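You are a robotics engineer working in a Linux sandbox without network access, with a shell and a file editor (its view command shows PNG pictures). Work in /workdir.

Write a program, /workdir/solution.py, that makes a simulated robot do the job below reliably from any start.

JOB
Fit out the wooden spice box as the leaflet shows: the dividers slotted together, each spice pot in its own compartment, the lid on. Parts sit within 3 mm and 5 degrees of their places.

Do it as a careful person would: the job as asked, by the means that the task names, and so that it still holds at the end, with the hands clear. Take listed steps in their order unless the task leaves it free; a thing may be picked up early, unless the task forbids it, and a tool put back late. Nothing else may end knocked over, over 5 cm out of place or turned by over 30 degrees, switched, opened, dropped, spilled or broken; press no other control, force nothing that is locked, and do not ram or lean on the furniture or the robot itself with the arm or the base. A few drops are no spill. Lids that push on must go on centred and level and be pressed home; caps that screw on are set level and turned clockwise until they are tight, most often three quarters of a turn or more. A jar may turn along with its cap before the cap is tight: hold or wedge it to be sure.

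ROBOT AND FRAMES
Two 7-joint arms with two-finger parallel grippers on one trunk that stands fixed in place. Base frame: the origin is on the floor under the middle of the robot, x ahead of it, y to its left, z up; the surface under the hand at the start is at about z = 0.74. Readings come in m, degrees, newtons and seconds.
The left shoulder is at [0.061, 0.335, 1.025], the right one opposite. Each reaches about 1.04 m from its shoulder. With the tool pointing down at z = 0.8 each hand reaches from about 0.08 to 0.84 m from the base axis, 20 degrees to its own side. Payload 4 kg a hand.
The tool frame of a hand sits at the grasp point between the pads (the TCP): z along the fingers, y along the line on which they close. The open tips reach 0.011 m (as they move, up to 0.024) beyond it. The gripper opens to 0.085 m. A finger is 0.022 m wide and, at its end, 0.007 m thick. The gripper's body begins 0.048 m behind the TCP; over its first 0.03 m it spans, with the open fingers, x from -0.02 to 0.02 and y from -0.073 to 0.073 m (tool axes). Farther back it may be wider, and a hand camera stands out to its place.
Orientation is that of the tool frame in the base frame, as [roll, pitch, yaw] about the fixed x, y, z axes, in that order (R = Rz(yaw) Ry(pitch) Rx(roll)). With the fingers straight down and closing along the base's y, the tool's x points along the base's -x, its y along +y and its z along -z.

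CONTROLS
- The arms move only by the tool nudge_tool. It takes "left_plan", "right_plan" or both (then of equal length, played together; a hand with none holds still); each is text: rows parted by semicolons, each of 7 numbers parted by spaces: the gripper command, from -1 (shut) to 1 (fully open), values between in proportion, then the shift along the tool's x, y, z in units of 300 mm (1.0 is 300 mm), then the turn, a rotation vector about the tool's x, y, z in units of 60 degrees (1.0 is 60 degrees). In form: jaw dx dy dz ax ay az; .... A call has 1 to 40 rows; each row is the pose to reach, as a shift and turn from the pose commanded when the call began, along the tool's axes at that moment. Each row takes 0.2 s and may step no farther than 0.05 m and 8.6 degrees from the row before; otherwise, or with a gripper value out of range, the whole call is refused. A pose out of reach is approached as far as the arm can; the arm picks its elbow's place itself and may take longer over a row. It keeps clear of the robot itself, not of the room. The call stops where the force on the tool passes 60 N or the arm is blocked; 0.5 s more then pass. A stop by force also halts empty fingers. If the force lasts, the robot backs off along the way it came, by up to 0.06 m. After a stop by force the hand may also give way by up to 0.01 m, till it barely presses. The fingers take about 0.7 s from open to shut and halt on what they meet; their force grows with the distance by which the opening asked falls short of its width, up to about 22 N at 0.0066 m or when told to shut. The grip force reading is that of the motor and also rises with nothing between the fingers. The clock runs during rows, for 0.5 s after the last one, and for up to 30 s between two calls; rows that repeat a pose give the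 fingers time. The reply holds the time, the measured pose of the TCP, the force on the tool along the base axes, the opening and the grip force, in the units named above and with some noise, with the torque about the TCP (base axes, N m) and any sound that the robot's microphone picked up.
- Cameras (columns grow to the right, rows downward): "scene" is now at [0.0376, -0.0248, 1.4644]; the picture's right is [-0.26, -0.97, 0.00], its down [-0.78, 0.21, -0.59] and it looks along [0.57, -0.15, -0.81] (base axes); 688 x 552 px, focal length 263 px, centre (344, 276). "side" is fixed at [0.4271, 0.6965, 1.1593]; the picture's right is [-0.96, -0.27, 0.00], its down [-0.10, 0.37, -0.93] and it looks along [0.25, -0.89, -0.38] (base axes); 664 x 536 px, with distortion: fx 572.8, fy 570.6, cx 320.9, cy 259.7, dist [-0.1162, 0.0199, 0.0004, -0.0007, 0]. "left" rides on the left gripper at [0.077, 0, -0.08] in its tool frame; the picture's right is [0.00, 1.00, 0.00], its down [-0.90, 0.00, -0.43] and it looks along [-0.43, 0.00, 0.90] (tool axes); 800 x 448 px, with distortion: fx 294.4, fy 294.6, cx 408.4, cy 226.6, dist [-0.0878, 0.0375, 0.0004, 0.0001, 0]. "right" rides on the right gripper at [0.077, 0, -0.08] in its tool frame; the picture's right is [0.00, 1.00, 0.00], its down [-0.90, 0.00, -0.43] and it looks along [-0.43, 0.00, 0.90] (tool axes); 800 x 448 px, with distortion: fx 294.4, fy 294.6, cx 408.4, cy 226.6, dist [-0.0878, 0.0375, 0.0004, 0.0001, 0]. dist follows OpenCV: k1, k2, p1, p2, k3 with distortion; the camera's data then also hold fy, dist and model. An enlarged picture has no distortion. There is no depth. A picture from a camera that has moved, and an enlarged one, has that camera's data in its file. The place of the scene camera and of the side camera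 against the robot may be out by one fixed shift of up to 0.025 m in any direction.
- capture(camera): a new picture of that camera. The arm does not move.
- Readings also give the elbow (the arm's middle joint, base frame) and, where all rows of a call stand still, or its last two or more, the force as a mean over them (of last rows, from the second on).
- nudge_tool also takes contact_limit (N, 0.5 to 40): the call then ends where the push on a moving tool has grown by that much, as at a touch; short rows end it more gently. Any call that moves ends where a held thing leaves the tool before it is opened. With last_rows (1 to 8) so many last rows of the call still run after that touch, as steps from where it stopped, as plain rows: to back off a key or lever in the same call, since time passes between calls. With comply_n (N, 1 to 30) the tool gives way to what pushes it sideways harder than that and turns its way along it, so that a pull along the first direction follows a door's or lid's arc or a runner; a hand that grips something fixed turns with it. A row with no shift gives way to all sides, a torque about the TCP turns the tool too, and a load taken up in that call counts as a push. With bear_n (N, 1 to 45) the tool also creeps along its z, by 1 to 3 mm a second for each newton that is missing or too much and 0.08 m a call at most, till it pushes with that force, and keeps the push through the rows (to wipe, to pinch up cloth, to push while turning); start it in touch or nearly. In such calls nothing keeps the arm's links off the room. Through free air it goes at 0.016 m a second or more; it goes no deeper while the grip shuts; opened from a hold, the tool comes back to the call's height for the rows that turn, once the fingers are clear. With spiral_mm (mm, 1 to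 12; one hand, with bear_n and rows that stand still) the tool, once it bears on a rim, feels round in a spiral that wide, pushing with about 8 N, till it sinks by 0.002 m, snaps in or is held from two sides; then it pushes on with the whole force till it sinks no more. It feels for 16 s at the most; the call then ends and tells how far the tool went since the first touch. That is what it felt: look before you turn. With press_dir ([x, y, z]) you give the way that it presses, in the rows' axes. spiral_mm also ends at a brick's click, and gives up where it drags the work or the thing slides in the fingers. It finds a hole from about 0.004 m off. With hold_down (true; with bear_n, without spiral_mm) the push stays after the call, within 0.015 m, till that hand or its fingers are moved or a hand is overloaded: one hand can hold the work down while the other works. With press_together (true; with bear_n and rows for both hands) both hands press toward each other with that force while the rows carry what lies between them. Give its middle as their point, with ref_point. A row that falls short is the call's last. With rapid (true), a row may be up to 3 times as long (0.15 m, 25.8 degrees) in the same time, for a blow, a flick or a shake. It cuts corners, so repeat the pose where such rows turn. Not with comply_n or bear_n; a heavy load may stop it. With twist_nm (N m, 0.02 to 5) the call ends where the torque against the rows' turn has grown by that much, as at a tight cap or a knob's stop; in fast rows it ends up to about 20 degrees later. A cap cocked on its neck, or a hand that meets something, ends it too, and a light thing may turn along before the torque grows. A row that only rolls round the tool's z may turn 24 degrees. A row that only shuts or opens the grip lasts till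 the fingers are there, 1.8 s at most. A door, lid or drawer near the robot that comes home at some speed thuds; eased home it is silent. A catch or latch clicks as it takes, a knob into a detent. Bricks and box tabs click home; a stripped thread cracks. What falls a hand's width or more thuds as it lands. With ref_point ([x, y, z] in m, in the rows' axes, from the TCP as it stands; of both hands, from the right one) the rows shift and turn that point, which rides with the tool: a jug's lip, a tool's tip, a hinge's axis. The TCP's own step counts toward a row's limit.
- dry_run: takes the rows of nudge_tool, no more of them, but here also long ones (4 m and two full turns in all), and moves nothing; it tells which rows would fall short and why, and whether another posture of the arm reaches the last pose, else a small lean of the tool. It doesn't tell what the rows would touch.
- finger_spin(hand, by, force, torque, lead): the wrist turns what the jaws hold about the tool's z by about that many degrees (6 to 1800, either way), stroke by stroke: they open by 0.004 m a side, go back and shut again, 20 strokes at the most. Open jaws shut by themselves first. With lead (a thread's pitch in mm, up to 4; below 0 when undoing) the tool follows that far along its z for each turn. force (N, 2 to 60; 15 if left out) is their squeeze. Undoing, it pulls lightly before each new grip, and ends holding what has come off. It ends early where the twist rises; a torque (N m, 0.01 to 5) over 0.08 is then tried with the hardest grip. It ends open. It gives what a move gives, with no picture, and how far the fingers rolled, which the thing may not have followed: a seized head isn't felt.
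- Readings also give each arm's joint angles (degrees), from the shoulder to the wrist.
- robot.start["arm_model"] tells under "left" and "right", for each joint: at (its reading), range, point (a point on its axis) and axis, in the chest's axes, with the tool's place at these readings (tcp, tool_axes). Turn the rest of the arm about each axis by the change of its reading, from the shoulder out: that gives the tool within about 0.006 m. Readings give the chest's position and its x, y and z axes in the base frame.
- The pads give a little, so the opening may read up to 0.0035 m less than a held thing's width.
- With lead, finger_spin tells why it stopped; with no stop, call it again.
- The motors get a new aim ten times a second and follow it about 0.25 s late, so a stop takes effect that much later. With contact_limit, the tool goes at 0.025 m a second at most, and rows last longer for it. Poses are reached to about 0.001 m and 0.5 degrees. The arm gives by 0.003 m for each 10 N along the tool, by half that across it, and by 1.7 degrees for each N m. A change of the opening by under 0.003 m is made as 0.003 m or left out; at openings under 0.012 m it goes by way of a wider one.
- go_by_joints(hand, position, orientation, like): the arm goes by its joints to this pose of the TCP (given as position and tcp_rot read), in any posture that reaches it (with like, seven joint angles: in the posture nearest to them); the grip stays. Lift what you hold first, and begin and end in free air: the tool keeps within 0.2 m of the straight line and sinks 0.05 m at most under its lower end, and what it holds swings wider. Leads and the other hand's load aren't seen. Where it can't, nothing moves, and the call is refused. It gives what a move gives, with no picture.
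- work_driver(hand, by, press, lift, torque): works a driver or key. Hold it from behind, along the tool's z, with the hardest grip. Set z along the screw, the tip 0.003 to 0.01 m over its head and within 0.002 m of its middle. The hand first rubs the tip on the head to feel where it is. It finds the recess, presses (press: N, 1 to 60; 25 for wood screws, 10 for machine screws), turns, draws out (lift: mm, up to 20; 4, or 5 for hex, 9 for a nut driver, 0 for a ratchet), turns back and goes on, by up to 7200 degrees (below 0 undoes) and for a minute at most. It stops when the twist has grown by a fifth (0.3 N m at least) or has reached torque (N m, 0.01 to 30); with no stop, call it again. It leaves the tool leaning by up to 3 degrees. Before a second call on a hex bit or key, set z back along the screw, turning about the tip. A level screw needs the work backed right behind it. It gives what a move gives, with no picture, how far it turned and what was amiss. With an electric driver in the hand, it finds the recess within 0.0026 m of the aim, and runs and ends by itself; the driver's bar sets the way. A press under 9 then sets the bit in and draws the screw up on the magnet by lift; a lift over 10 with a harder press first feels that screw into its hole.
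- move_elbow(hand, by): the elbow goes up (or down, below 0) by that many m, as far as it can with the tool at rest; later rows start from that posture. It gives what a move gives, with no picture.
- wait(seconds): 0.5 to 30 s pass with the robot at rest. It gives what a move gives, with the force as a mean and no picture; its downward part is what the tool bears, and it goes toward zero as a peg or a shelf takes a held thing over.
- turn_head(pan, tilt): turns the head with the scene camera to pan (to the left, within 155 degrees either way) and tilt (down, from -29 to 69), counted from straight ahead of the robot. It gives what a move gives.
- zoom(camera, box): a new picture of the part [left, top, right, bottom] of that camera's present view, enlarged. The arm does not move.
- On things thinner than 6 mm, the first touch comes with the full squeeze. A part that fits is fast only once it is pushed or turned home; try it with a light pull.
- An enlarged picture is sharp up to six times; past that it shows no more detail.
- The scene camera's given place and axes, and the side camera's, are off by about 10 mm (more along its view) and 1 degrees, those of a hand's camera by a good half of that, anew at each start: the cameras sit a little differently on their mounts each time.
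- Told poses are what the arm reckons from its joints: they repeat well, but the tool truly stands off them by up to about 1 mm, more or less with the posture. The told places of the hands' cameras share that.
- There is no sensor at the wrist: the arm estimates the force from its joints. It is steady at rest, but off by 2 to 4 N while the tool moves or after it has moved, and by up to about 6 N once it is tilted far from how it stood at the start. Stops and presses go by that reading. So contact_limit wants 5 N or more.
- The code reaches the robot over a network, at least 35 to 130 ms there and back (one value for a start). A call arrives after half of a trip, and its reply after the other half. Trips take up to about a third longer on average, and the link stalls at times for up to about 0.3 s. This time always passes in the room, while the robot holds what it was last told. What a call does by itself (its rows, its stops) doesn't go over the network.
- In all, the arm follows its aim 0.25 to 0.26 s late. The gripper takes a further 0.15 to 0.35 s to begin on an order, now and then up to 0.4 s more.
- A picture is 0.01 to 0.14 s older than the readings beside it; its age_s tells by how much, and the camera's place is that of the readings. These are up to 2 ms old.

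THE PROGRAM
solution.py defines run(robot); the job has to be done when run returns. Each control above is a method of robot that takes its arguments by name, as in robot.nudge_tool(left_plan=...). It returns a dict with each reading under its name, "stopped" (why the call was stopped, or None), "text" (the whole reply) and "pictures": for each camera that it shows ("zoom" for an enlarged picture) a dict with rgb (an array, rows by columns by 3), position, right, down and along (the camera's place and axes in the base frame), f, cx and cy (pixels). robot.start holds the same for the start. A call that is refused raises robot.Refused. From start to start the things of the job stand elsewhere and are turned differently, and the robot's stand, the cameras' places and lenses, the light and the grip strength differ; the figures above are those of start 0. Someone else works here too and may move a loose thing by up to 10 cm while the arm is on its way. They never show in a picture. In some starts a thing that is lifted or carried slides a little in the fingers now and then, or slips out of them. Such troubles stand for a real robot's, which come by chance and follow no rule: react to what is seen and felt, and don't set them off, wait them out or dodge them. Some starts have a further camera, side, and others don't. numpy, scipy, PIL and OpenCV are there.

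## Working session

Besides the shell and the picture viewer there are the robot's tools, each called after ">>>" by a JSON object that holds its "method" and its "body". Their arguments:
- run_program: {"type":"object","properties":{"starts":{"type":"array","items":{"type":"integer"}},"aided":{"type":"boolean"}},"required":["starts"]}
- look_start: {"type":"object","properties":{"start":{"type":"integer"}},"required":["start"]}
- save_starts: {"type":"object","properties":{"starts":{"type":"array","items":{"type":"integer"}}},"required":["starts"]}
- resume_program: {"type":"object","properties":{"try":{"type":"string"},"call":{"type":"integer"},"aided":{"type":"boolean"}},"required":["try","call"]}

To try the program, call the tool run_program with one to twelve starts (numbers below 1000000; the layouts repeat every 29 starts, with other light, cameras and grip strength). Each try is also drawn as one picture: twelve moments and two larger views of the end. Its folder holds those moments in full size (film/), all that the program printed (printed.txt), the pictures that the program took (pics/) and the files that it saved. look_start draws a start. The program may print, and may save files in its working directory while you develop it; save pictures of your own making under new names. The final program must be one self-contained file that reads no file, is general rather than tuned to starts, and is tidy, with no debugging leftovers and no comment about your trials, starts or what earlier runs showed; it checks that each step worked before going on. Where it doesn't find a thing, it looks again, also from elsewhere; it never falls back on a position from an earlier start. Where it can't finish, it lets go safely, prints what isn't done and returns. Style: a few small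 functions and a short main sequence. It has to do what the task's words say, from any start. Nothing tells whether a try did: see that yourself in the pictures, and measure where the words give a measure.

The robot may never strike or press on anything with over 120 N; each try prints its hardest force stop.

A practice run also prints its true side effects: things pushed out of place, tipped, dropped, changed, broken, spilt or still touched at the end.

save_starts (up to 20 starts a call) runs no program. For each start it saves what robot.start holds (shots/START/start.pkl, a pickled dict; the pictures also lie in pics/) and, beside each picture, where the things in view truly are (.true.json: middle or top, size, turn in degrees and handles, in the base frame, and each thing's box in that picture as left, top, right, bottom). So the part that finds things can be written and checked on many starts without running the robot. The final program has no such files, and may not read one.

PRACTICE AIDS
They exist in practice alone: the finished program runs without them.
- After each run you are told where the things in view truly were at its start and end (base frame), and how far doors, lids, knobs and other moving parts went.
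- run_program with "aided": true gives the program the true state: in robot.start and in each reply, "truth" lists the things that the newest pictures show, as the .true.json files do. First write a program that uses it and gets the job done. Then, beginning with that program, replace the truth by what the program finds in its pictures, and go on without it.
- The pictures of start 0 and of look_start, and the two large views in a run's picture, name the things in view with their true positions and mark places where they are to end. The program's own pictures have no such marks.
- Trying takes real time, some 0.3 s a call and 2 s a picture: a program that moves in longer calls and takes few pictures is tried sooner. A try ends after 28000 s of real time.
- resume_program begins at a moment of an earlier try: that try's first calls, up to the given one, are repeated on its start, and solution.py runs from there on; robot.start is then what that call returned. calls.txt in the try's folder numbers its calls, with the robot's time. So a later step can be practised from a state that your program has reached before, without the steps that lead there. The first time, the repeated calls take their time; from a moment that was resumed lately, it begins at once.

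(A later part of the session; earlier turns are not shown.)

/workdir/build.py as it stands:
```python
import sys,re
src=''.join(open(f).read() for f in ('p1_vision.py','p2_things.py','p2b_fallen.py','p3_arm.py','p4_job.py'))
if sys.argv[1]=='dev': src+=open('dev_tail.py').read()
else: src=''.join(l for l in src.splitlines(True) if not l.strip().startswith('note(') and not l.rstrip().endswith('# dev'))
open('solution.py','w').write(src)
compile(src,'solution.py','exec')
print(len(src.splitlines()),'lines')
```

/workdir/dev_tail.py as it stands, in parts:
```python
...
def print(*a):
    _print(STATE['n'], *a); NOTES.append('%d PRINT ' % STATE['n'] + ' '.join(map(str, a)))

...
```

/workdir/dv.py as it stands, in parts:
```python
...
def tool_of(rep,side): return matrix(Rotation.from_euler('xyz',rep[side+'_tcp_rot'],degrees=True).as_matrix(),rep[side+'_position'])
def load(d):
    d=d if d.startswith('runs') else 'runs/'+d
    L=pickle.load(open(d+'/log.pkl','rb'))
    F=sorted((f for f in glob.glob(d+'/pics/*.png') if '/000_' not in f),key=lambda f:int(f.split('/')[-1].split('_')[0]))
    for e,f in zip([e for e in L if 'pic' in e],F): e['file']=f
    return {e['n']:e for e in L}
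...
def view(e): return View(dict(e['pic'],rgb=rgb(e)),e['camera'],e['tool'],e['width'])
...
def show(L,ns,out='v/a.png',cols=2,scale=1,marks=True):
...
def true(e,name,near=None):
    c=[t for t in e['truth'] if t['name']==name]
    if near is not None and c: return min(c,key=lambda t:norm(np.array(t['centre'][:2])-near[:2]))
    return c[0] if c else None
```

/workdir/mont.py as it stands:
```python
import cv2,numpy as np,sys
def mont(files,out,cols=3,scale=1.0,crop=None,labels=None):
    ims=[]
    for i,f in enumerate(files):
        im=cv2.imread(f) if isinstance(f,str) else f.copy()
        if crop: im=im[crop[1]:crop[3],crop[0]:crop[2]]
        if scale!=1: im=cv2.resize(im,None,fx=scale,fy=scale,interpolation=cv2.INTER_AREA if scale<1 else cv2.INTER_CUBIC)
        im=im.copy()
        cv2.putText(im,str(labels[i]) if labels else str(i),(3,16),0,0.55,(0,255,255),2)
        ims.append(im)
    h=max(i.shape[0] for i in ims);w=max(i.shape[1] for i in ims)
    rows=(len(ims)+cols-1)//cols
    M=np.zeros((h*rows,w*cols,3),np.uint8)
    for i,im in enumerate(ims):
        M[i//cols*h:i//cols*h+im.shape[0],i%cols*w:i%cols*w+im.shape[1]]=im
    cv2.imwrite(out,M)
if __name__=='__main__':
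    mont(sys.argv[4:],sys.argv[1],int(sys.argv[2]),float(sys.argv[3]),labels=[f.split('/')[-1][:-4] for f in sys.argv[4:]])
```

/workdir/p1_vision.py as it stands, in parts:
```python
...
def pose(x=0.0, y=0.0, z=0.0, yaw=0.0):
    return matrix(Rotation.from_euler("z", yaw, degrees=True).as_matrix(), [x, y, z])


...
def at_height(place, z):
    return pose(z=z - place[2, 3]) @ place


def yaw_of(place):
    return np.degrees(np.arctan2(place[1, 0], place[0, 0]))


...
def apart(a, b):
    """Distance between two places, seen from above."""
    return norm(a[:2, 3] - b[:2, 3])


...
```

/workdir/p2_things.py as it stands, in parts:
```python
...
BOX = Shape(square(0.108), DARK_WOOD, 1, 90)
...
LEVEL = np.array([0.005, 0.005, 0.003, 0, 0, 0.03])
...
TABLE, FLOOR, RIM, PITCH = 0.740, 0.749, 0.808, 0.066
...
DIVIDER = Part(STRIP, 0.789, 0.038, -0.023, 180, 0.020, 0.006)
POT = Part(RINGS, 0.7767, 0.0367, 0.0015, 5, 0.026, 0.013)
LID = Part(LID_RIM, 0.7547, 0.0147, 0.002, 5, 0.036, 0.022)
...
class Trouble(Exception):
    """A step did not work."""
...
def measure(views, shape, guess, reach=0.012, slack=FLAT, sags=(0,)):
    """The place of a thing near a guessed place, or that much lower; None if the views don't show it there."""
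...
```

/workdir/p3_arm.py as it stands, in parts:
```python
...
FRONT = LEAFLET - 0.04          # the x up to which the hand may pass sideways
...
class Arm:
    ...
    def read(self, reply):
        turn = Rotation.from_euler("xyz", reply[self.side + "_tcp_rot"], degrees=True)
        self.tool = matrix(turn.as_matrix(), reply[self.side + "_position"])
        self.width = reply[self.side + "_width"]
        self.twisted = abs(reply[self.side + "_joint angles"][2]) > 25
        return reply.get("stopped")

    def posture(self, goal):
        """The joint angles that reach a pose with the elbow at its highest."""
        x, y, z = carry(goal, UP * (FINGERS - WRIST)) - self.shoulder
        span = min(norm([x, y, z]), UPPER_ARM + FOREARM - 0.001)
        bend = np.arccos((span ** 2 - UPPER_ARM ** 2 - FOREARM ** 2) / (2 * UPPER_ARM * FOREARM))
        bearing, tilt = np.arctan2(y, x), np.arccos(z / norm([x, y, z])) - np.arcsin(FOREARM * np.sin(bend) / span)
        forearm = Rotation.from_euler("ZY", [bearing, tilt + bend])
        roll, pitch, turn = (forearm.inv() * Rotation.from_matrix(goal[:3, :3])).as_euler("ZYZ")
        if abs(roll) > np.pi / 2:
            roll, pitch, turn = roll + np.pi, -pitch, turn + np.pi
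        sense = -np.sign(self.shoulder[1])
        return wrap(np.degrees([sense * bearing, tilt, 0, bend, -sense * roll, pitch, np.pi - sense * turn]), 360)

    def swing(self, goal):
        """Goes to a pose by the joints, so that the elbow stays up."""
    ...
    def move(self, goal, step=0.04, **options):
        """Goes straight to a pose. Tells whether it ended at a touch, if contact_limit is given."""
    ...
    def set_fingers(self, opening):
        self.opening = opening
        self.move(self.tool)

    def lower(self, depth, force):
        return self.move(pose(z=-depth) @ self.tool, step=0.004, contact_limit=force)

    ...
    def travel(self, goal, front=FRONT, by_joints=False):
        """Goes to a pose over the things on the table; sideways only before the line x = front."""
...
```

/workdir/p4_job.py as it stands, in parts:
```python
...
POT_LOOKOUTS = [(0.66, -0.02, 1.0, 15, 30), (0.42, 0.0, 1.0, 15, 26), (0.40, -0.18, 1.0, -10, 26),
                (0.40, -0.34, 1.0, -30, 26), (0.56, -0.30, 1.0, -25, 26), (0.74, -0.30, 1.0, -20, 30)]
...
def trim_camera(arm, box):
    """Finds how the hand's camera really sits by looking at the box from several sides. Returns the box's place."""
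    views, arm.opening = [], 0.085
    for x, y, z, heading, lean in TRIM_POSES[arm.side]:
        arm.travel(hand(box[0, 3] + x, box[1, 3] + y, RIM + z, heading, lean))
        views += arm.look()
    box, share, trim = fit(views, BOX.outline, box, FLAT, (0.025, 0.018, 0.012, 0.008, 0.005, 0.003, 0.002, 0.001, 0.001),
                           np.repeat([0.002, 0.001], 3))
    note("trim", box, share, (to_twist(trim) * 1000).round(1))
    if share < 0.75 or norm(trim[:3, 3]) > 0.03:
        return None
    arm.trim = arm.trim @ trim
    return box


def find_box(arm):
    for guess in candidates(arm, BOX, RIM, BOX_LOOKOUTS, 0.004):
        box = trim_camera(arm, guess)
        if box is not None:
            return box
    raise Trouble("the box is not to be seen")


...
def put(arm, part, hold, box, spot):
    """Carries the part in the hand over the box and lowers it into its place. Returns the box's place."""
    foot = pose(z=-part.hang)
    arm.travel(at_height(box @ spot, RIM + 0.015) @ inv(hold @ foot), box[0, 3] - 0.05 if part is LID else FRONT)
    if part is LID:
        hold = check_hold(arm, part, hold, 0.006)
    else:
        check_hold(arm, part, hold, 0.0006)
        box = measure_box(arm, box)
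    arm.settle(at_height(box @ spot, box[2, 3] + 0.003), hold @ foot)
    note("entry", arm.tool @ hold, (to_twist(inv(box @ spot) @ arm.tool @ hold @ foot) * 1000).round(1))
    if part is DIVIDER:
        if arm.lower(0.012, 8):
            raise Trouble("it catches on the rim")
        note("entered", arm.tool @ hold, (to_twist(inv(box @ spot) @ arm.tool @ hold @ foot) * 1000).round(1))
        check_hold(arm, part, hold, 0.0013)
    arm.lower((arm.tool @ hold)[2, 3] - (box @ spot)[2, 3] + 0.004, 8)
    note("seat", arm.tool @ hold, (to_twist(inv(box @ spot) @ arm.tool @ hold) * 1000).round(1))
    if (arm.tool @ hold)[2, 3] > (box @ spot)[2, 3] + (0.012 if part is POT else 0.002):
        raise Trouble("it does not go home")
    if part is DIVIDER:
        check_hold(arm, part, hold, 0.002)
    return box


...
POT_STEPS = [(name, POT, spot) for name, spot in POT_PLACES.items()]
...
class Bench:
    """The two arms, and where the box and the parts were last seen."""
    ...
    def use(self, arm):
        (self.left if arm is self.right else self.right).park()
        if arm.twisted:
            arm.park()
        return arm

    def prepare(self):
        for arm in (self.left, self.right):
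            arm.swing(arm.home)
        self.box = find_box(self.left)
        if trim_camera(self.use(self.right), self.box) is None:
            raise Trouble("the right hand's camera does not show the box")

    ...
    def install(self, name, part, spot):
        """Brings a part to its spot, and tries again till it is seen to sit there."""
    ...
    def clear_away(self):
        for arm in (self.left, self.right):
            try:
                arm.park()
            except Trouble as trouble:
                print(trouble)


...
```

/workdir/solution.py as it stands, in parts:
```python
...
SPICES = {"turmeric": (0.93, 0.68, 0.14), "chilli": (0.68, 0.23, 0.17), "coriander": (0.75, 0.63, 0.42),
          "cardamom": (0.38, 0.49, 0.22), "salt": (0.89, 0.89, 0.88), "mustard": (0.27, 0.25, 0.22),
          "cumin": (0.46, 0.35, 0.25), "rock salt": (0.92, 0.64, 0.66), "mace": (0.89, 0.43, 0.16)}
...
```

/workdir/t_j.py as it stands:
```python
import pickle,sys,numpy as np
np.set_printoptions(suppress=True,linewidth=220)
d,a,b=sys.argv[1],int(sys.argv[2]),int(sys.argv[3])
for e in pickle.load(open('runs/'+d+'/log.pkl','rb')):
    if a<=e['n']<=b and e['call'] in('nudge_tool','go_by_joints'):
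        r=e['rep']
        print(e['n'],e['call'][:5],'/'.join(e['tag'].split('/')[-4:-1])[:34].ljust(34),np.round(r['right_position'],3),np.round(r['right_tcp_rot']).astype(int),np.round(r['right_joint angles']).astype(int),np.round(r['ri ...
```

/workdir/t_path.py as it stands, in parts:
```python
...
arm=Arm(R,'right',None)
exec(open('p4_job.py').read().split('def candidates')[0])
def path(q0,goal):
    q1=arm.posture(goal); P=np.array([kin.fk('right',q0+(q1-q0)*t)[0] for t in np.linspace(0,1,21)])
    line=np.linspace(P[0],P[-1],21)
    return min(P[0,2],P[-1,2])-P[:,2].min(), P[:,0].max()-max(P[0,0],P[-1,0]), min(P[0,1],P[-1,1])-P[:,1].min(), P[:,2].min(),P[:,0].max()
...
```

```bash
cd /workdir && python3 t_j.py 025_start8 176 214 | cut -c1-175; python3 - <<'EOF'
import pickle
L={e['n']:e for e in pickle.load(open('/workdir/runs/025_start8/log.pkl','rb'))}
for n in (182,184,190): print(n,L[n]['rep']['text'][:330].replace('\n',' | '))
exec(open('/workdir/dv.py').read())
L=load('025_start14'); show(L,[661,684],'v/a.png',1)
EOF
```

```text
177 nudge pick/settle/move                   [ 0.4   -0.098  0.84 ] [-180  -26    0] [  59   26   14  131   65   14 -110] [ 0.16 -0.18  1.4 ] [] 
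179 nudge pick/lower/move                    [ 0.401 -0.098  0.804] [-180  -26    0] [  85   41   52  133   84  -12 -133] [ 0.09 -0.05  1.34] [] 
180 nudge pick/set_fingers/move              [ 0.401 -0.098  0.804] [-180  -26    0] [  85   41   52  133   84  -12 -133] [ 0.09 -0.05  1.34] [] 
181 nudge put/travel/move                    [ 0.4   -0.099  0.887] [-180  -26    0] [ 102   37   78  129  126  -27 -169] [ 0.02 -0.08  1.36] [] 
182 nudge put/travel/move                    [0.695 0.074 0.887] [-180  -26    8] [  64   80  101   59   91  -79 -176] [0.26 0.04 1.09] [] 
184 nudge put/settle/move                    [0.696 0.075 0.886] [-180  -26    8] [  63   80  101   58   91  -79 -175] [0.26 0.04 1.09] [] 
185 nudge put/settle/move                    [0.698 0.077 0.885] [-180  -26    8] [  63   80  101   58   91  -78 -176] [0.26 0.04 1.09] [] 
186 nudge put/settle/move                    [0.698 0.078 0.884] [-180  -26    9] [  64   79   98   58   93  -77 -175] [0.26 0.03 1.1 ] [] 
187 nudge put/settle/move                    [0.7   0.078 0.884] [-180  -26    9] [  63   80   99   58   92  -77 -175] [0.26 0.04 1.09] [] 
188 nudge put/settle/move                    [0.701 0.078 0.883] [-180  -26    9] [  63   79   98   58   93  -76 -176] [0.26 0.03 1.1 ] [] 
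189 nudge put/settle/move                    [0.702 0.079 0.883] [-180  -26    9] [  63   79   98   57   93  -76 -176] [0.26 0.03 1.1 ] [] 
190 nudge put/settle/move                    [0.704 0.079 0.881] [-180  -26    9] [  63   79   98   57   93  -76 -176] [0.26 0.03 1.1 ] [] 
191 nudge put/lower/move                     [0.705 0.08  0.849] [-180  -27    9] [  64   82   96   60   91  -73 -174] [0.26 0.04 1.08] [] : the force on the tool changed by a
192 nudge put_back/travel/move               [0.703 0.078 0.89 ] [-180  -26    9] [  63   78   97   57   94  -76 -175] [0.26 0.03 1.11] [] 
193 nudge put_back/travel/move               [ 0.4   -0.098  0.899] [-180  -26    0] [  99   76  116  128  103  -80 -145] [0.01 0.08 1.12] [] 
194 nudge put_back/settle/move               [ 0.402 -0.098  0.844] [180 -26   0] [  98   82  110  132   94  -77 -143] [0.01 0.09 1.08] [] 
195 nudge put_back/settle/move               [ 0.401 -0.098  0.844] [-180  -26    0] [  98   81  110  132   94  -78 -143] [0.01 0.08 1.08] [] 
196 nudge put_back/lower/move                [ 0.4   -0.098  0.805] [180 -26   0] [  98   86  104  134   87  -77 -142] [0.01 0.09 1.05] [] 
197 nudge transfer/set_fingers/move          [ 0.4   -0.099  0.805] [180 -26   0] [  98   86  104  134   87  -77 -142] [0.01 0.09 1.05] [] 
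198 nudge bring/transfer/move                [ 0.401 -0.098  0.897] [-180  -26    0] [  99   75  116  128  103  -79 -145] [0.01 0.08 1.13] [] 
199 nudge park/travel/move                   [ 0.559 -0.3    1.072] [-180  -25  -10] [  61   52  115   98  116  -86 -140] [ 0.24 -0.04  1.28] [] 
200 go_by bring/use/park                     [ 0.41  -0.298  1.072] [180 -25 -10] [ 14 -10   0 116  13  52 -30] [-0.01 -0.35  1.44] [ 15 -10   0 116  13  52 -31] 
201 nudge inspect/travel/move                [ 0.367 -0.1    0.9  ] [-180  -26    0] [ 47  14  -7 130  51  29 -98] [ 0.13 -0.26  1.43] [] 
203 nudge pick/settle/move                   [ 0.399 -0.099  0.839] [-180  -26    0] [  51   25    4  131   71   18 -115] [ 0.18 -0.19  1.4 ] [] 
205 nudge pick/settle/move                   [ 0.398 -0.099  0.839] [-180  -26    0] [  51   25    4  131   71   18 -116] [ 0.18 -0.19  1.4 ] [] 
207 nudge pick/lower/move                    [ 0.398 -0.099  0.804] [180 -26   0] [  56   32    9  133   97   15 -143] [ 0.19 -0.15  1.38] [] 
208 nudge pick/set_fingers/move              [ 0.398 -0.099  0.804] [180 -26   0] [  56   31    9  133   97   15 -143] [ 0.19 -0.15  1.38] [] 
209 nudge put/travel/move                    [ 0.398 -0.099  0.887] [180 -26   0] [ 44  18  -6 128  55  27 -98] [ 0.16 -0.24  1.42] [] 
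210 nudge put/travel/move                    [0.718 0.086 0.885] [180 -26   8] [ 30  59 -20  48  37  56 -45] [ 0.38 -0.15  1.24] [] 
212 nudge put/settle/move                    [0.718 0.086 0.876] [-180  -26    9] [ 30  59 -20  50  37  53 -46] [ 0.38 -0.16  1.24] [] 
213 nudge put/settle/move                    [0.718 0.086 0.875] [180 -26   9] [ 30  59 -20  50  38  54 -46] [ 0.38 -0.15  1.24] [] 
214 nudge put/lower/move                     [0.718 0.086 0.813] [180 -26   9] [ 31  63 -17  53  39  46 -50] [ 0.38 -0.14  1.22] [] 
182 time: 233.9 | left_position: [0.4402, 0.3502, 1.0511] | left_tcp_rot: [179.8, -25.2, -0.2] | left_wrist_force: [0.1, 0.5, 0.1] | left_torque: [-0.02, -0.04, 0.04] | left_width: 0.0601 | left_grip_force: 0.2 | left_joint angles: [-0.2, -6.2, 4.4, 117.0, -2.5, 44.1, 6.4] | left_elbow: [0.0149, 0.3351, 1.4431] | right_position: [0.6952, 0.0736, 0.88
184 time: 235.0 | left_position: [0.4402, 0.3502, 1.0511] | left_tcp_rot: [179.8, -25.2, -0.2] | left_wrist_force: [0.1, 0.4, 0.2] | left_torque: [-0.01, -0.03, 0.05] | left_width: 0.0601 | left_grip_force: 0.1 | left_joint angles: [-0.2, -6.2, 4.4, 117.0, -2.5, 44.1, 6.4] | left_elbow: [0.0149, 0.3351, 1.4431] | right_position: [0.6965, 0.0753, 0.88
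190 time: 239.6 | left_position: [0.4402, 0.3502, 1.0511] | left_tcp_rot: [179.8, -25.2, -0.2] | left_wrist_force: [0.0, 0.4, 0.2] | left_torque: [-0.02, -0.03, 0.04] | left_width: 0.0601 | left_grip_force: 0.2 | left_joint angles: [-0.2, -6.2, 4.4, 117.0, -2.5, 44.1, 6.4] | left_elbow: [0.0149, 0.3351, 1.4431] | right_position: [0.7036, 0.0791, 0.88
```

View /workdir/v/a.png

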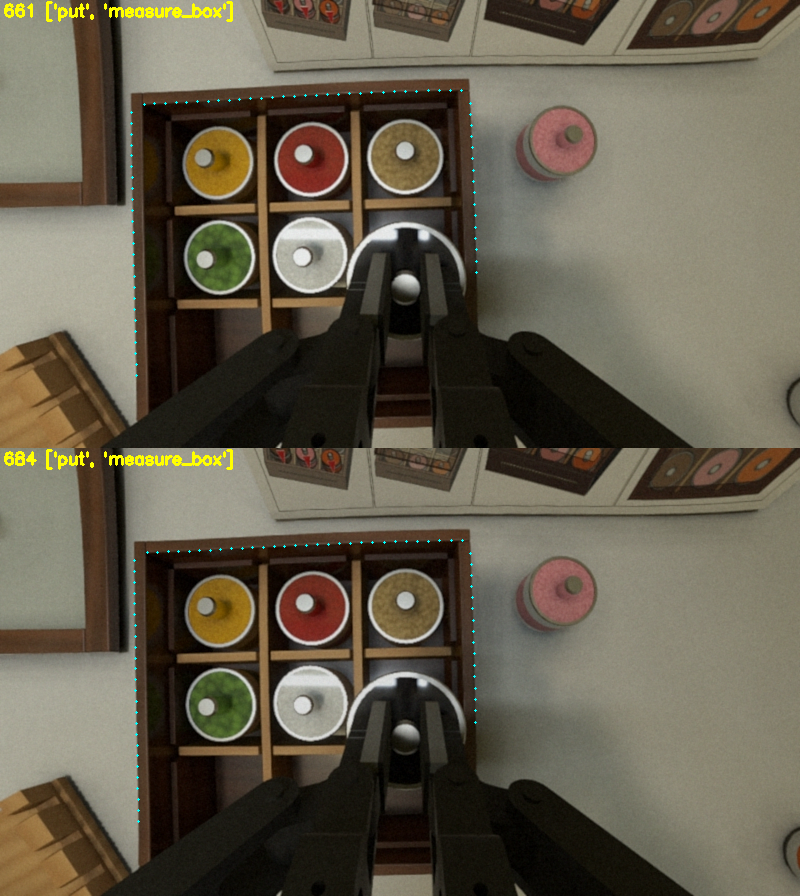

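```bash
cd /workdir && cat > t_sing.py <<'EOF'
exec(open('dv.py').read())
import os
class R: start={s+k:v for s in('left','right') for k,v in (('_tcp_rot',[0,0,0]),('_position',[0,0,0]),('_width',0),('_joint angles',[0]*7))}
arms={s:Arm(R,s,None) for s in('left','right')}
rows=[]
for d in sorted(glob.glob('runs/01[248]_*')+glob.glob('runs/02[235]_*')):
    if not os.path.exists(d+'/log.pkl'): continue
    L=[e for e in pickle.load(open(d+'/log.pkl','rb')) if e['call']=='nudge_tool']
    for i,e in enumerate(L):
        if 'pick/set_fingers' in e['tag'] and i+2<len(L):
            side='right' if 'right_plan' in e['kw'] else 'left'
            T=tool_of(e['rep'],side); p=arms[side].posture(T)
            Q=np.array([f['rep'][side+'_joint angles'] for f in L[i-3:i+3]])
            rows.append((d[5:],e['n'],side,T[:2,3].round(2),round(yaw_of(T)),p.round().astype(int),Q[3].round().astype(int),Q[-1].round().astype(int),np.abs(Q[:,2]).max()))
pickle.dump(rows,open('sing.pkl','wb'))
for side in('left','right'):
    r=[x for x in rows if x[2]==side]
    print(side,len(r),np.percentile([x[-1] for x in r],[50,90,97,99,100]))
    for x in sorted(r,key=lambda x:-x[-1])[:(6 if side=='left' else 22)]: print(*x[:2],*x[3:-1])
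r=[x for x in rows if x[2]=='right']
for lo,hi in((0,3),(3,6),(6,10),(10,14),(14,18),(18,24),(24,90)):
    for a,b in((0,30),(30,91)):
        s=[x[-1] for x in r if lo<=abs(x[5][5])<hi and a<=abs(x[5][4])<b]
        if s: print('j6',lo,hi,'j5',a,b,len(s),np.percentile(s,[50,90,100]).round())
EOF
python3 t_sing.py
```

```text
left 381 [46.4  68.8  78.6  80.98 84.3 ]
012_start6 140 [0.46 0.29] -120 [ -8  44   0 100 -25  55 147] [-47  76 -79  98  51  70  80] [ 31  41 -14  90  46  38 -75]
012_start6 74 [0.49 0.27] -120 [ -6  47   0  94 -25  58 143] [-43  77 -79  92  51  73  79] [ -8  65 -70  81  48  53  30]
012_start6 110 [0.52 0.25] -120 [ -4  49   0  88 -25  60 140] [-38  78 -79  87  51  74  80] [ 36  46 -16  80  44  45 -76]
012_start6 43 [0.55 0.23] -120 [ -2  52   0  81 -24  64 136] [-34  79 -79  79  51  76  82] [ -5  70 -72  65  48  62  39]
012_start17 132 [0.44 0.31] -127 [-10  44   0 102 -21  56 152] [-49  72 -75 100  47  70  89] [ 37  44  -1  83  30  38 -65]
012_start16 74 [0.44 0.22] -102 [ -3  40   0 114 -39  42 139] [-45  67 -72 112  50  49  56] [ -7  63 -67  81  44  51  33]
right 593 [ 17.     39.26   54.888  95.008 136.8  ]
023_start24 493 [ 0.69 -0.38] -20 [  2  44   0 102  78  12 -97] [152 -53 137 103  99  40 -99] [176 -54 119  93  89  62 -92]
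023_start21 369 [ 0.64 -0.39] -24 [  2  41   0 111 -81 -14  58] [ 149  -50  134  112  105   43 -110] [144 -41 126 109  84  45 -91]
012_start0 577 [ 0.7  -0.07] 0 [ 28  50   0  80  25  29 -48] [176 -67 116  82  89  62 -78] [174 -62 111  79  83  66 -69]
025_start8 180 [ 0.4 -0.1] 0 [ 49  32   0 132 -87 -19  40] [  85   41   52  133   84  -12 -133] [  64   80  101   59   91  -79 -176]
012_start6 362 [ 0.38 -0.13] -21 [  51   20    0  129   51   31 -116] [ 175  -52   96  131   80   81 -144] [ 173  -48   91  129   76   82 -140]
012_start6 384 [ 0.38 -0.13] -22 [  51   21    0  129   52   29 -117] [ 175  -55   93  131   81   84 -145] [ 172  -51   88  128   76   85 -140]
012_start6 406 [ 0.38 -0.13] -23 [  52   19    0  128   49   31 -116] [ 175  -51   94  130   79   81 -145] [ 173  -48   91  129   76   82 -141]
012_start6 428 [ 0.38 -0.13] -24 [  52   19    0  128   50   31 -117] [ 175  -54   92  130   80   85 -146] [ 174  -51   89  129   77   85 -143]
012_start6 450 [ 0.38 -0.13] -24 [  51   20    0  129   51   30 -119] [ 176  -58   89  131   82   89 -148] [ 173  -55   85  129   77   90 -144]
012_start6 472 [ 0.38 -0.13] -24 [  51   20    0  129   50   30 -118] [ 175  -58   89  131   81   89 -148] [ 173  -55   86  129   77   90 -144]
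012_start20 257 [ 0.41 -0.4 ] -75 [  19   36    0  131   67   36 -157] [ 54  45  52 132  -3  14 -85] [ 68  46  35  85   5  35 -60]
014_start0 397 [ 0.45 -0.43] -60 [   9   35    0  132   90   31 -155] [ 42  43  47 133  -4   1 -63] [ 39  51  30  70  -2  36 -40]
022_start20 354 [ 0.41 -0.4 ] -75 [  19   36    0  130   66   37 -156] [ 53  44  50 132   3  15 -91] [ 66  45  31  85  11  36 -65]
022_start16 210 [ 0.31 -0.21] -65 [  53   32    0  132   40   37 -155] [  86   39   48  133   -7   27 -102] [ 50  46  27  76   0  43 -49]
018_start2 284 [ 0.55 -0.24] -5 [ 17  35   0 122 -82  -9  62] [  37   37   30  123   82   -9 -105] [  63   45   60   99  128  -37 -163]
012_start20 219 [ 0.4  -0.26] -50 [  36   31    0  132   63   29 -145] [ 68  38  45 134  -1  13 -79] [ 49  46  26  77  -1  41 -44]
012_start0 308 [ 0.45 -0.43] -60 [  9  35   0 132 -90 -31  24] [ 42  43  47 133   9   0 -76] [ 46  37  39 106  12  25 -66]
018_start2 255 [ 0.44 -0.51] -70 [ -3  36   0 131 -89 -30  25] [ 29  43  47 132   8   0 -74] [ 58  39  38 102  11  28 -68]
022_start12 242 [ 0.57 -0.38] -20 [  1  37   0 124 -43 -17  23] [ 34  46  49 125  57 -23 -86] [  60   33   55  123  111  -12 -142]
012_start14 369 [ 0.44 -0.26] -40 [  32   32    0  131   72   26 -140] [ 61  37  42 132   3   8 -70] [ 58  47  21  72   2  42 -42]
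018_start9 329 [ 0.36 -0.25] -60 [  41   31    0  133   53   33 -150] [  71   37   43  134    6   19 -100] [ 45  44  21  79   6  41 -51]
018_start0 345 [ 0.46 -0.43] -60 [  9  35   0 132 -90 -30  25] [ 41  43  47 133  17   0 -84] [ 33  50  17  70  14  37 -51]
j6 6 10 j5 30 91 43 [14. 23. 60.]
j6 10 14 j5 30 91 138 [ 19.  28. 137.]
j6 14 18 j5 0 30 5 [ 5. 12. 14.]
j6 14 18 j5 30 91 89 [ 18.  39. 134.]
j6 18 24 j5 0 30 44 [11. 19. 24.]
j6 18 24 j5 30 91 81 [ 25.  40. 101.]
j6 24 90 j5 0 30 107 [  9.  20. 116.]
j6 24 90 j5 30 91 86 [37. 61. 96.]
```

```bash
cd /workdir && cat > t_box.py <<'EOF'
exec(open('dv.py').read())
from multiprocessing import Pool
def job(d):
    cv2.setNumThreads(1)
    L=load(d); rows=[]; rng=np.random.default_rng(1)
    for n,e in L.items():
        for m in e.get('measures',[]):
            if m['shape']!='BOX': continue
            t=true(e,'spice box')
            if t is None: continue
            v=[view(L[k]) for k in m['views']]; out=[]
            g=pose(*rng.uniform(-0.008,0.008,2))@m['guess']
            for guess,reach in((m['guess'],0.003),(m['guess'],0.012),(g,0.003),(g,0.012)):
                o=measure(v,BOX,guess,reach,LEVEL)
                out.append(np.nan if o is None else norm(o[:2,3]-t['centre'][:2])*1000)
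            rows.append((d[5:],n,*out))
    return rows
if __name__=='__main__':
    rows=sum(Pool(2).map(job,sorted(glob.glob('runs/018_*')+glob.glob('runs/022_*')+glob.glob('runs/025_*'))),[])
    X=np.array([r[2:] for r in rows]); print(len(X),'none',np.isnan(X).sum(0),'>3mm',(X>3).sum(0),np.nanpercentile(X,[50,99],axis=0).round(1))
    print([(r[0],r[1],round(r[3],1),round(r[5],1)) for r in rows if not(r[3]<3 and r[5]<3)][:40])
EOF
timeout 570 python3 t_box.py
```

```text
424 none [0 0 5 0] >3mm [  6  69 230  54] [[ 0.8  0.9  6.4  0.9]
 [ 6.8  8.4 12.2  8.3]]
[('018_start0', 51, np.float64(8.0), np.float64(8.0)), ('018_start0', 349, np.float64(9.2), np.float64(5.1)), ('018_start0', 604, np.float64(2.9), np.float64(3.8)), ('018_start1', 115, np.float64(7.6), np.float64(7.6)), ('018_start1', 444, np.float64(8.1), np.float64(1.9)), ('018_start1', 488, np.float64(8.2), np.float64(8.2)), ('018_start1', 588, np.float64(8.3), np.float64(8.3)), ('018_start10', 288, np.float64(6.2), np.float64(6.2)), ('018_start11', 113, np.float64(7.4), np.float64(0.5)), ('018_start11', 147, np.float64(7.3), np.float64(0.4)), ('018_start11', 178, np.float64(7.5), np.float64(0.4)), ('018_start11', 211, np.float64(7.2), np.float64(0.8)), ('018_start11', 247, np.float64(7.5), np.float64(7.5)), ('018_start2', 185, np.float64(7.6), np.float64(7.6)), ('018_start2', 396, np.float64(6.8), np.float64(6.8)), ('018_start2', 415, np.float64(6.4), np.float64(6.4)), ('018_start2', 454, np.float64(6.8), np.float64(6.8)), ('018_start2', 476, np.float64(7.0), np.float64(7.0)), ('018_start3', 109, np.float64(6.7), np.float64(6.7)), ('018_start3', 142, np.float64(7.1), np.float64(0.6)), ('018_start3', 286, np.float64(7.2), np.float64(0.1)), ('018_start3', 307, np.float64(8.1), np.float64(8.1)), ('018_start3',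 340, np.float64(7.6), np.float64(7.6)), ('018_start3', 435, np.float64(7.5), np.float64(7.5)), ('018_start5', 145, np.float64(6.9), np.float64(6.9)), ('018_start5', 176, np.float64(7.0), np.float64(7.0)), ('018_start5', 383, np.float64(7.2), np.float64(7.2)), ('018_start5', 407, np.float64(7.7), np.float64(0.5)), ('018_start5', 424, np.float64(7.0), np.float64(7.0)), ('018_start6', 114, np.float64(7.2), np.float64(7.2)), ('018_start6', 150, np.float64(6.7), np.float64(6.7)), ('018_start6', 303, np.float64(8.1), np.float64(1.1)), ('018_start6', 323, np.float64(7.9), np.float64(7.9)), ('018_start6', 342, np.float64(7.9), np.float64(7.9)), ('018_start6', 439, np.float64(7.9), np.float64(7.9)), ('018_start6', 461, np.float64(7.5), np.float64(7.5)), ('018_start7', 183, np.float64(8.4), np.float64(0.8)), ('018_start7', 278, np.float64(7.6), np.float64(7.6)), ('018_start7', 296, np.float64(10.0), np.float64(8.9)), ('018_start8', 50, np.float64(7.9), np.float64(7.9))]
```

```bash
cd /workdir && cat > t_flip.py <<'EOF'
exec(open('dv.py').read())
import os,kin
class R: start={s+k:v for s in('left','right') for k,v in (('_tcp_rot',[0,0,0]),('_position',[0,0,0]),('_width',0),('_joint angles',[0]*7))}
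arms={s:Arm(R,s,None) for s in('left','right')}
n=0
for d in sorted(glob.glob('runs/01[48]_*')+glob.glob('runs/02[235]_*')):
    if not os.path.exists(d+'/log.pkl'): continue
    L=[e for e in pickle.load(open(d+'/log.pkl','rb')) if e['call']=='nudge_tool']
    for e in L:
        side='right' if 'right_plan' in e['kw'] else 'left'
        q=np.array(e['rep'][side+'_joint angles']); T=tool_of(e['rep'],side)
        if q[5]<0 and T[2,3]>0.86 and 'stand_up' not in e['tag'] and not(d.endswith('025_start8') and e['n']>182):
            p=arms[side].posture(T); P=np.array([kin.fk(side,q+(p-q)*t)[0] for t in np.linspace(0,1,21)])
            print(d[5:],e['n'],'/'.join(e['tag'].split('/')[-4:-1]),side,T[:3,3].round(2),q.round().astype(int),p.round().astype(int),(P.min(0)-P[0]).round(3),(P.max(0)-P[0]).round(3))
EOF
python3 t_flip.py | head -40
```

```text
018_start2 285 put/travel/move right [ 0.55 -0.24  0.89] [  56   32   57  119  123  -24 -145] [ 17  24   0 118  34  17 -52] [-0.001 -0.002 -0.   ] [0.062 0.019 0.016]
018_start2 286 transfer/put/travel right [ 0.61 -0.11  0.89] [  63   45   60   99  128  -37 -163] [ 28  34   0  98  26  27 -50] [-0.002 -0.001 -0.001] [0.101 0.055 0.041]
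018_start2 287 transfer/set_fingers/move right [ 0.61 -0.11  0.89] [  63   45   60   99  128  -37 -163] [ 28  34   0  98  26  27 -50] [-0.002 -0.    -0.001] [0.101 0.055 0.042]
018_start2 288 bring/transfer/move right [ 0.61 -0.11  0.9 ] [  64   44   61   99  129  -38 -164] [ 28  33   0  97  25  29 -48] [-0.001 -0.003 -0.001] [0.109 0.059 0.048]
018_start2 289 park/travel/move right [ 0.56 -0.3   1.07] [  68   30   93   98  141  -61 -159] [  9  10   0  96  11  50 -24] [-0.001 -0.082 -0.001] [0.197 0.045 0.124]
018_start3 315 inspect/travel/move right [ 0.51 -0.35  0.9 ] [ 28  18  30 132  28   0 -45] [  5  17   0 132 -87 -11  70] [-0.001  0.    -0.001] [0.019 0.018 0.008]
018_start3 325 put/travel/move right [ 0.55 -0.36  0.87] [ 21  27  25 127  31  -4 -48] [  3  26   0 127 -69 -10  53] [-0.001  0.    -0.001] [0.014 0.012 0.004]
018_start3 326 transfer/set_fingers/move right [ 0.55 -0.36  0.87] [ 21  27  25 127  31  -4 -48] [  3  26   0 127 -68 -10  52] [-0.001  0.    -0.001] [0.013 0.012 0.004]
022_start12 243 put/travel/move right [ 0.57 -0.38  0.89] [  34   31   46  122  106  -12 -128] [  2  25   0 121  76  12 -94] [-0.002  0.    -0.007] [0.01  0.007 0.   ]
022_start12 244 transfer/put/travel right [ 0.55 -0.23  0.89] [  60   33   55  123  111  -12 -142] [  22   25    0  122   76   17 -102] [-0.002  0.    -0.011] [0.015 0.007 0.   ]
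022_start12 245 transfer/set_fingers/move right [ 0.55 -0.23  0.89] [  60   33   55  123  112  -13 -142] [  22   25    0  122   75   17 -102] [-0.002  0.    -0.011] [0.015 0.008 0.   ]
022_start12 246 bring/transfer/move right [ 0.55 -0.23  0.9 ] [  64   33   60  123  116  -16 -146] [ 22  23   0 121  68  18 -94] [-0.001  0.    -0.01 ] [0.024 0.011 0.   ]
022_start12 247 park/travel/move right [ 0.56 -0.3   1.07] [  68   31   93   98  140  -61 -159] [  9  10   0  96  10  51 -24] [-0.001 -0.084 -0.   ] [0.2   0.044 0.127]
022_start17 251 survey/travel/move right [ 0.62 -0.4   0.9 ] [-25  31 -17 126   3 -25  11] [-11  30   0 127  18 -27  -8] [-0.001  0.    -0.002] [0.    0.006 0.   ]
023_start17 255 survey/travel/move right [ 0.65 -0.41  0.9 ] [-26  33 -20 120 -12 -19  30] [-10  31   0 121  13 -20  -1] [-0.001  0.    -0.002] [0.001 0.007 0.   ]
023_start21 346 survey/travel/move right [ 0.64 -0.4   0.9 ] [-30  34 -25 124  -7 -26  23] [-10  31   0 125  16 -27  -7] [-0.001  0.    -0.004] [0.001 0.006 0.   ]
025_start8 181 put/travel/move right [ 0.4  -0.1   0.89] [ 102   37   78  129  126  -27 -169] [ 49  19   0 127  51  25 -94] [-0.002  0.    -0.015] [0.048 0.046 0.   ]
025_start8 182 put/travel/move right [0.7  0.07 0.89] [  64   80  101   59   91  -79 -176] [ 38  54   0  57  17  48 -39] [-0.002 -0.022 -0.   ] [0.19  0.093 0.105]
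```

```bash
cd /workdir && python3 - <<'EOF'
s=open('p3_arm.py').read()
s=s.replace('''        if abs(roll) > np.pi / 2:
            roll, pitch, turn = roll + np.pi, -pitch, turn + np.pi
''','')
s=s.replace('''        self.twisted = abs(reply[self.side + "_joint angles"][2]) > 25
''','''        joints = np.abs(reply[self.side + "_joint angles"])
        self.twisted, self.rolled = joints[2] > 25, joints[4] > 95  # the upper arm; the forearm
''')
open('p3_arm.py','w').write(s)
s=open('p4_job.py').read()
s=s.replace('''    views, arm.opening = [], 0.085
    for lookout in POT_LOOKOUTS:
''','''    arm.set_fingers(0.085)
    views = []
    for lookout in POT_LOOKOUTS:
''')
s=s.replace('''    arm.travel(at_height(box @ spot, RIM + 0.015) @ inv(hold @ foot), box[0, 3] - 0.05 if part is LID else FRONT)
''','''    over = at_height(box @ spot, RIM + 0.015) @ inv(hold @ foot)
    arm.move(at_height(arm.tool, over[2, 3]), step=0.02)
    if part is POT and arm.rolled:  # the wrist would run into its stop on the way
        arm.swing(pose(z=0.04) @ arm.tool)
    arm.travel(over, box[0, 3] - 0.05 if part is LID else FRONT)
''')
s=s.replace('''    if part is DIVIDER:
        if arm.lower(0.012, 8):
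''','''    if apart(arm.tool @ hold @ foot, box @ spot) > 0.003:
        raise Trouble("the arm does not reach its place")
    if part is DIVIDER:
        if arm.lower(0.012, 8):
''')
open('p4_job.py','w').write(s)
EOF
sed -n '/    def install/,/is not in its place/p' p4_job.py; grep -n "BoxMoved" p*.py | grep -v "_old\|_b.py"; cat > t_ent.py <<'EOF'
import glob,re,numpy as np
E=[]
for f in glob.glob('runs/01[2-8]_*/notes.txt')+glob.glob('runs/02[235]_*/notes.txt'):
    for l in open(f):
        if ' entry ' in l:
            v=[float(x) for x in re.findall(r'\[([^\]]*)\]',l)[1].split()]
            E.append((np.hypot(v[0],v[1]),f,l[:110]))
E.sort(reverse=True); print(len(E)); [print(round(e[0],1),e[1][5:16],e[2]) for e in E[:8]]
EOF
python3 t_ent.py
```

```text
    def install(self, name, part, spot):
        """Brings a part to its spot, and tries again till it is seen to sit there."""
        misses = 0
        for attempt in range(14):
            try:
                if part is POT and misses >= 2:
                    misses = 1
                    self.rescue(name, 0.02 * (attempt % 3))
                self.seen[name][0] = place = self.bring(part, self.locate(name, part), spot)
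                note("DONE " + name, place, ((place - self.box @ spot)[:3, 3] * 1000).round(1))
                if self.sits(place, spot):
                    del self.seen[name][0]
                    self.installed.add(name)
                    return
            except Trouble as trouble:
                print(f"{name}: {trouble}")
                if isinstance(trouble, Missing):
                    self.seen, misses = {}, misses + 1
                if isinstance(trouble, BoxMoved):
                    self.box = find_box(self.use(self.left))
        raise Trouble(f"the {name} is not in its place")
p2_things.py:49:class BoxMoved(Missing):
p4_job.py:202:        raise BoxMoved("the box is not where it was")
p4_job.py:408:                if isinstance(trouble, BoxMoved):
932
16.1 025_start8/ 190 t240 entry [0.7084 0.0803 0.8539] y8.7 [-15.6  -3.9  31.1  -3.1  -3.5   4.8] ~turmeric pot d[8.4 6.3] y167
1.0 018_start0/ 505 t692 entry [ 0.7013 -0.0749  0.8483] y17.7 [-0.  -1.  26.1 -2.7  1.   0.2] ~spice box d[-0.7  1.1] y-87.0 
0.8 014_start20 217 t297 entry [0.6552 0.0396 0.8481] y14.7 [-0.7 -0.4 25.7  0.   0.  -0.9] ~turmeric pot d[ 1.2 -0.4] y-162.0
0.8 018_start10 113 t152 entry [ 0.5805 -0.0222  0.8491] y94.2 [-0.6 -0.5 23.7  1.6  1.8  2.7] ~slotted divider d[ 0.5 -0.2] y
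0.8 025_start26 321 t413 entry [0.7056 0.1014 0.8485] y26.4 [ 0.3 -0.7 25.7 -3.3 -0.7 -0.6] ~cardamom pot d[-0.4 -0.6] y98.0 t
0.7 023_start24 627 t914 entry [0.5188 0.0299 0.8477] y36.0 [-0.7 -0.2 25.   0.5 -2.3  2. ] ~cumin pot d[-2.2 -1.1] y60.0 t0 z
0.7 023_start17 58 t86 entry [ 0.6669 -0.0181  0.8492] y96.5 [-0.7  0.2 24.1  3.1 -3.5  2.2] ~slotted divider d[-2.1 -1.1] y-8
0.7 022_start23 229 t289 entry [ 0.6263 -0.0148  0.8486] y34.2 [-0.2  0.7 25.7 -3.6  2.5  4.7] ~turmeric pot d[0.3 1.2] y107.0
```

```bash
cd /workdir && python3 - <<'EOF'
s=open('p4_job.py').read()
s=s.replace('''            try:
                if part is POT and misses >= 2:
''','''            try:
                if attempt % 5 == 4:  # the box may have been pushed a little
                    self.box = find_box(self.use(self.left))
                if part is POT and misses >= 2:
''')
open('p4_job.py','w').write(s)
EOF
cat x_pots.py; cat > x_box.py <<'EOF'


def _main(robot):
    bench = Bench(robot)
    bench.prepare()
    bench.box = find_box(bench.use(bench.left))
    bench.installed = set(list(SPICES)[:5])
    bench.install(*POT_STEPS[5])
    bench.clear_away()
EOF
python3 build.py dev && cat x_box.py >> solution.py
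```

```text
def _main(robot):
    b = Bench(robot)
    try:
        b.prepare()
        b.install(*POT_STEPS[0])
    except Trouble as trouble:
        print(trouble)
    b.clear_away()
1052 lines
```

>>> {"method": "resume_program", "body": {"try": "025_start14", "call": 692, "aided": true}}

```text
start 14: the program ran to its end; ended at 1185 s after 81 calls; force stops 0; side effects: none; picture: runs/026_start14/film.png
truly, at the start (base frame, m): spice box middle [0.662, 0.044, 0.774], turned -90.0 degrees; slotted divider middle [0.46, 0.267, 0.77], turned -57.0 degrees; slotted divider middle [0.489, 0.286, 0.77], turned -57.0 degrees; slotted divider middle [0.517, 0.304, 0.77], turned -57.0 degrees; slotted divider middle [0.545, 0.323, 0.77], turned -57.0 degrees; turmeric pot middle [0.775, -0.405, 0.765], turned 149.0 degrees; chilli pot middle [0.707, -0.257, 0.765], turned -95.0 degrees; coriander pot middle [0.4, 0.011, 0.765], turned 7.0 degrees; cardamom pot middle [0.592, -0.277, 0.765], turned -32.0 degrees; salt pot middle [0.63, -0.376, 0.765], turned -170.0 degrees; mustard pot middle [0.426, -0.166, 0.765], turned 30.0 degrees; cumin pot middle [0.439, -0.26, 0.765], turned -101.0 degrees; rock salt pot middle [0.752, -0.137, 0.765], turned -177.0 degrees; mace pot middle [0.541, -0.369, 0.765], turned -127.0 degrees; glazed lid middle [0.807, 0.339, 0.758], turned -88.0 degrees; divider rest middle [0.503, 0.295, 0.752], turned -57.0 degrees
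truly, at the end (base frame, m): spice box middle [0.667, 0.044, 0.774], turned -88.0 degrees; slotted divider middle [0.669, 0.011, 0.768], turned 2.0 degrees; slotted divider middle [0.701, 0.045, 0.768], turned -88.0 degrees; slotted divider middle [0.667, 0.076, 0.768], turned 2.0 degrees; slotted divider middle [0.635, 0.043, 0.768], turned -88.0 degrees; turmeric pot middle [0.731, 0.112, 0.774], turned 178.0 degrees; chilli pot middle [0.733, 0.045, 0.774], turned -75.0 degrees; coriander pot middle [0.735, -0.02, 0.774], turned -6.0 degrees; cardamom pot middle [0.665, 0.11, 0.774], turned -15.0 degrees; salt pot middle [0.667, 0.045, 0.774], turned 145.0 degrees; mustard pot middle [0.67, -0.022, 0.774], turned 29.0 degrees; cumin pot middle [0.439, -0.26, 0.765], turned -101.0 degrees; rock salt pot middle [0.752, -0.137, 0.765], turned -177.0 degrees; mace pot middle [0.541, -0.369, 0.765], turned -127.0 degrees; glazed lid middle [0.807, 0.339, 0.758], turned -88.0 degrees; divider rest middle [0.501, 0.294, 0.752], turned -56.0 degrees
calls 81 robot s 1184.7 real s 116
```

```bash
cd /workdir && ls && wc -l p*.py build.py && cat build.py
```

```text
aided1.py
aided2.py
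an1.py
an2.py
an3.py
base.py
build.py
cal0.npy
cal0.py
col.pkl
col2.pkl
dev_tail.py
dv.py
exp1.py
f2.py
f_model.py
fall.pkl
fall_true.pkl
geo.py
held.pkl
held_p1_new.pkl
held_p1_prev.pkl
held_p1_vision.pkl
kin.py
lg.py
mont.py
nt.sh
p1_new.py
p1_prev.py
p1_vision.py
p2_old.py
p2_things.py
p2b_fallen.py
p2b_fallen_new.py
p3_arm.py
p3_b.py
p3_old.py
p4_b.py
p4_job.py
p4_old.py
ph.pkl
pics
runs
shots
sing.pkl
solution.py
st_meas.py
start0
summ.py
t_box.py
t_cal.py
t_close.py
t_col.py
t_col2.py
t_col3.py
t_col4.py
t_col5.py
t_common.py
t_div.py
t_end.py
t_end2.py
t_ent.py
t_fall0.py
t_fall1.py
t_fall2.py
t_false.py
t_false2.py
t_flip.py
t_glob.py
t_held.py
t_ik.py
t_j.py
t_j2.py
t_leaf.py
t_lid.py
t_path.py
t_ph.py
t_plan.py
t_pot0.py
t_pot1.py
t_q.py
t_real.py
t_reg.py
t_reg2.py
t_sing.py
t_slip.py
trims.pkl
v
x_box.py
x_drop.py
x_inject.py
x_knob.py
x_post.py
x_pots.py
   217 p1_new.py
   214 p1_prev.py
   220 p1_vision.py
    75 p2_old.py
    87 p2_things.py
    77 p2b_fallen.py
    77 p2b_fallen_new.py
   159 p3_arm.py
   153 p3_b.py
   126 p3_old.py
   429 p4_b.py
   440 p4_job.py
   292 p4_old.py
     7 build.py
  2573 total
import sys,re
src=''.join(open(f).read() for f in ('p1_vision.py','p2_things.py','p2b_fallen.py','p3_arm.py','p4_job.py'))
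if sys.argv[1]=='dev': src+=open('dev_tail.py').read()
else: src=''.join(l for l in src.splitlines(True) if not l.strip().startswith('note(') and not l.rstrip().endswith('# dev'))
open('solution.py','w').write(src)
compile(src,'solution.py','exec')
print(len(src.splitlines()),'lines')
```

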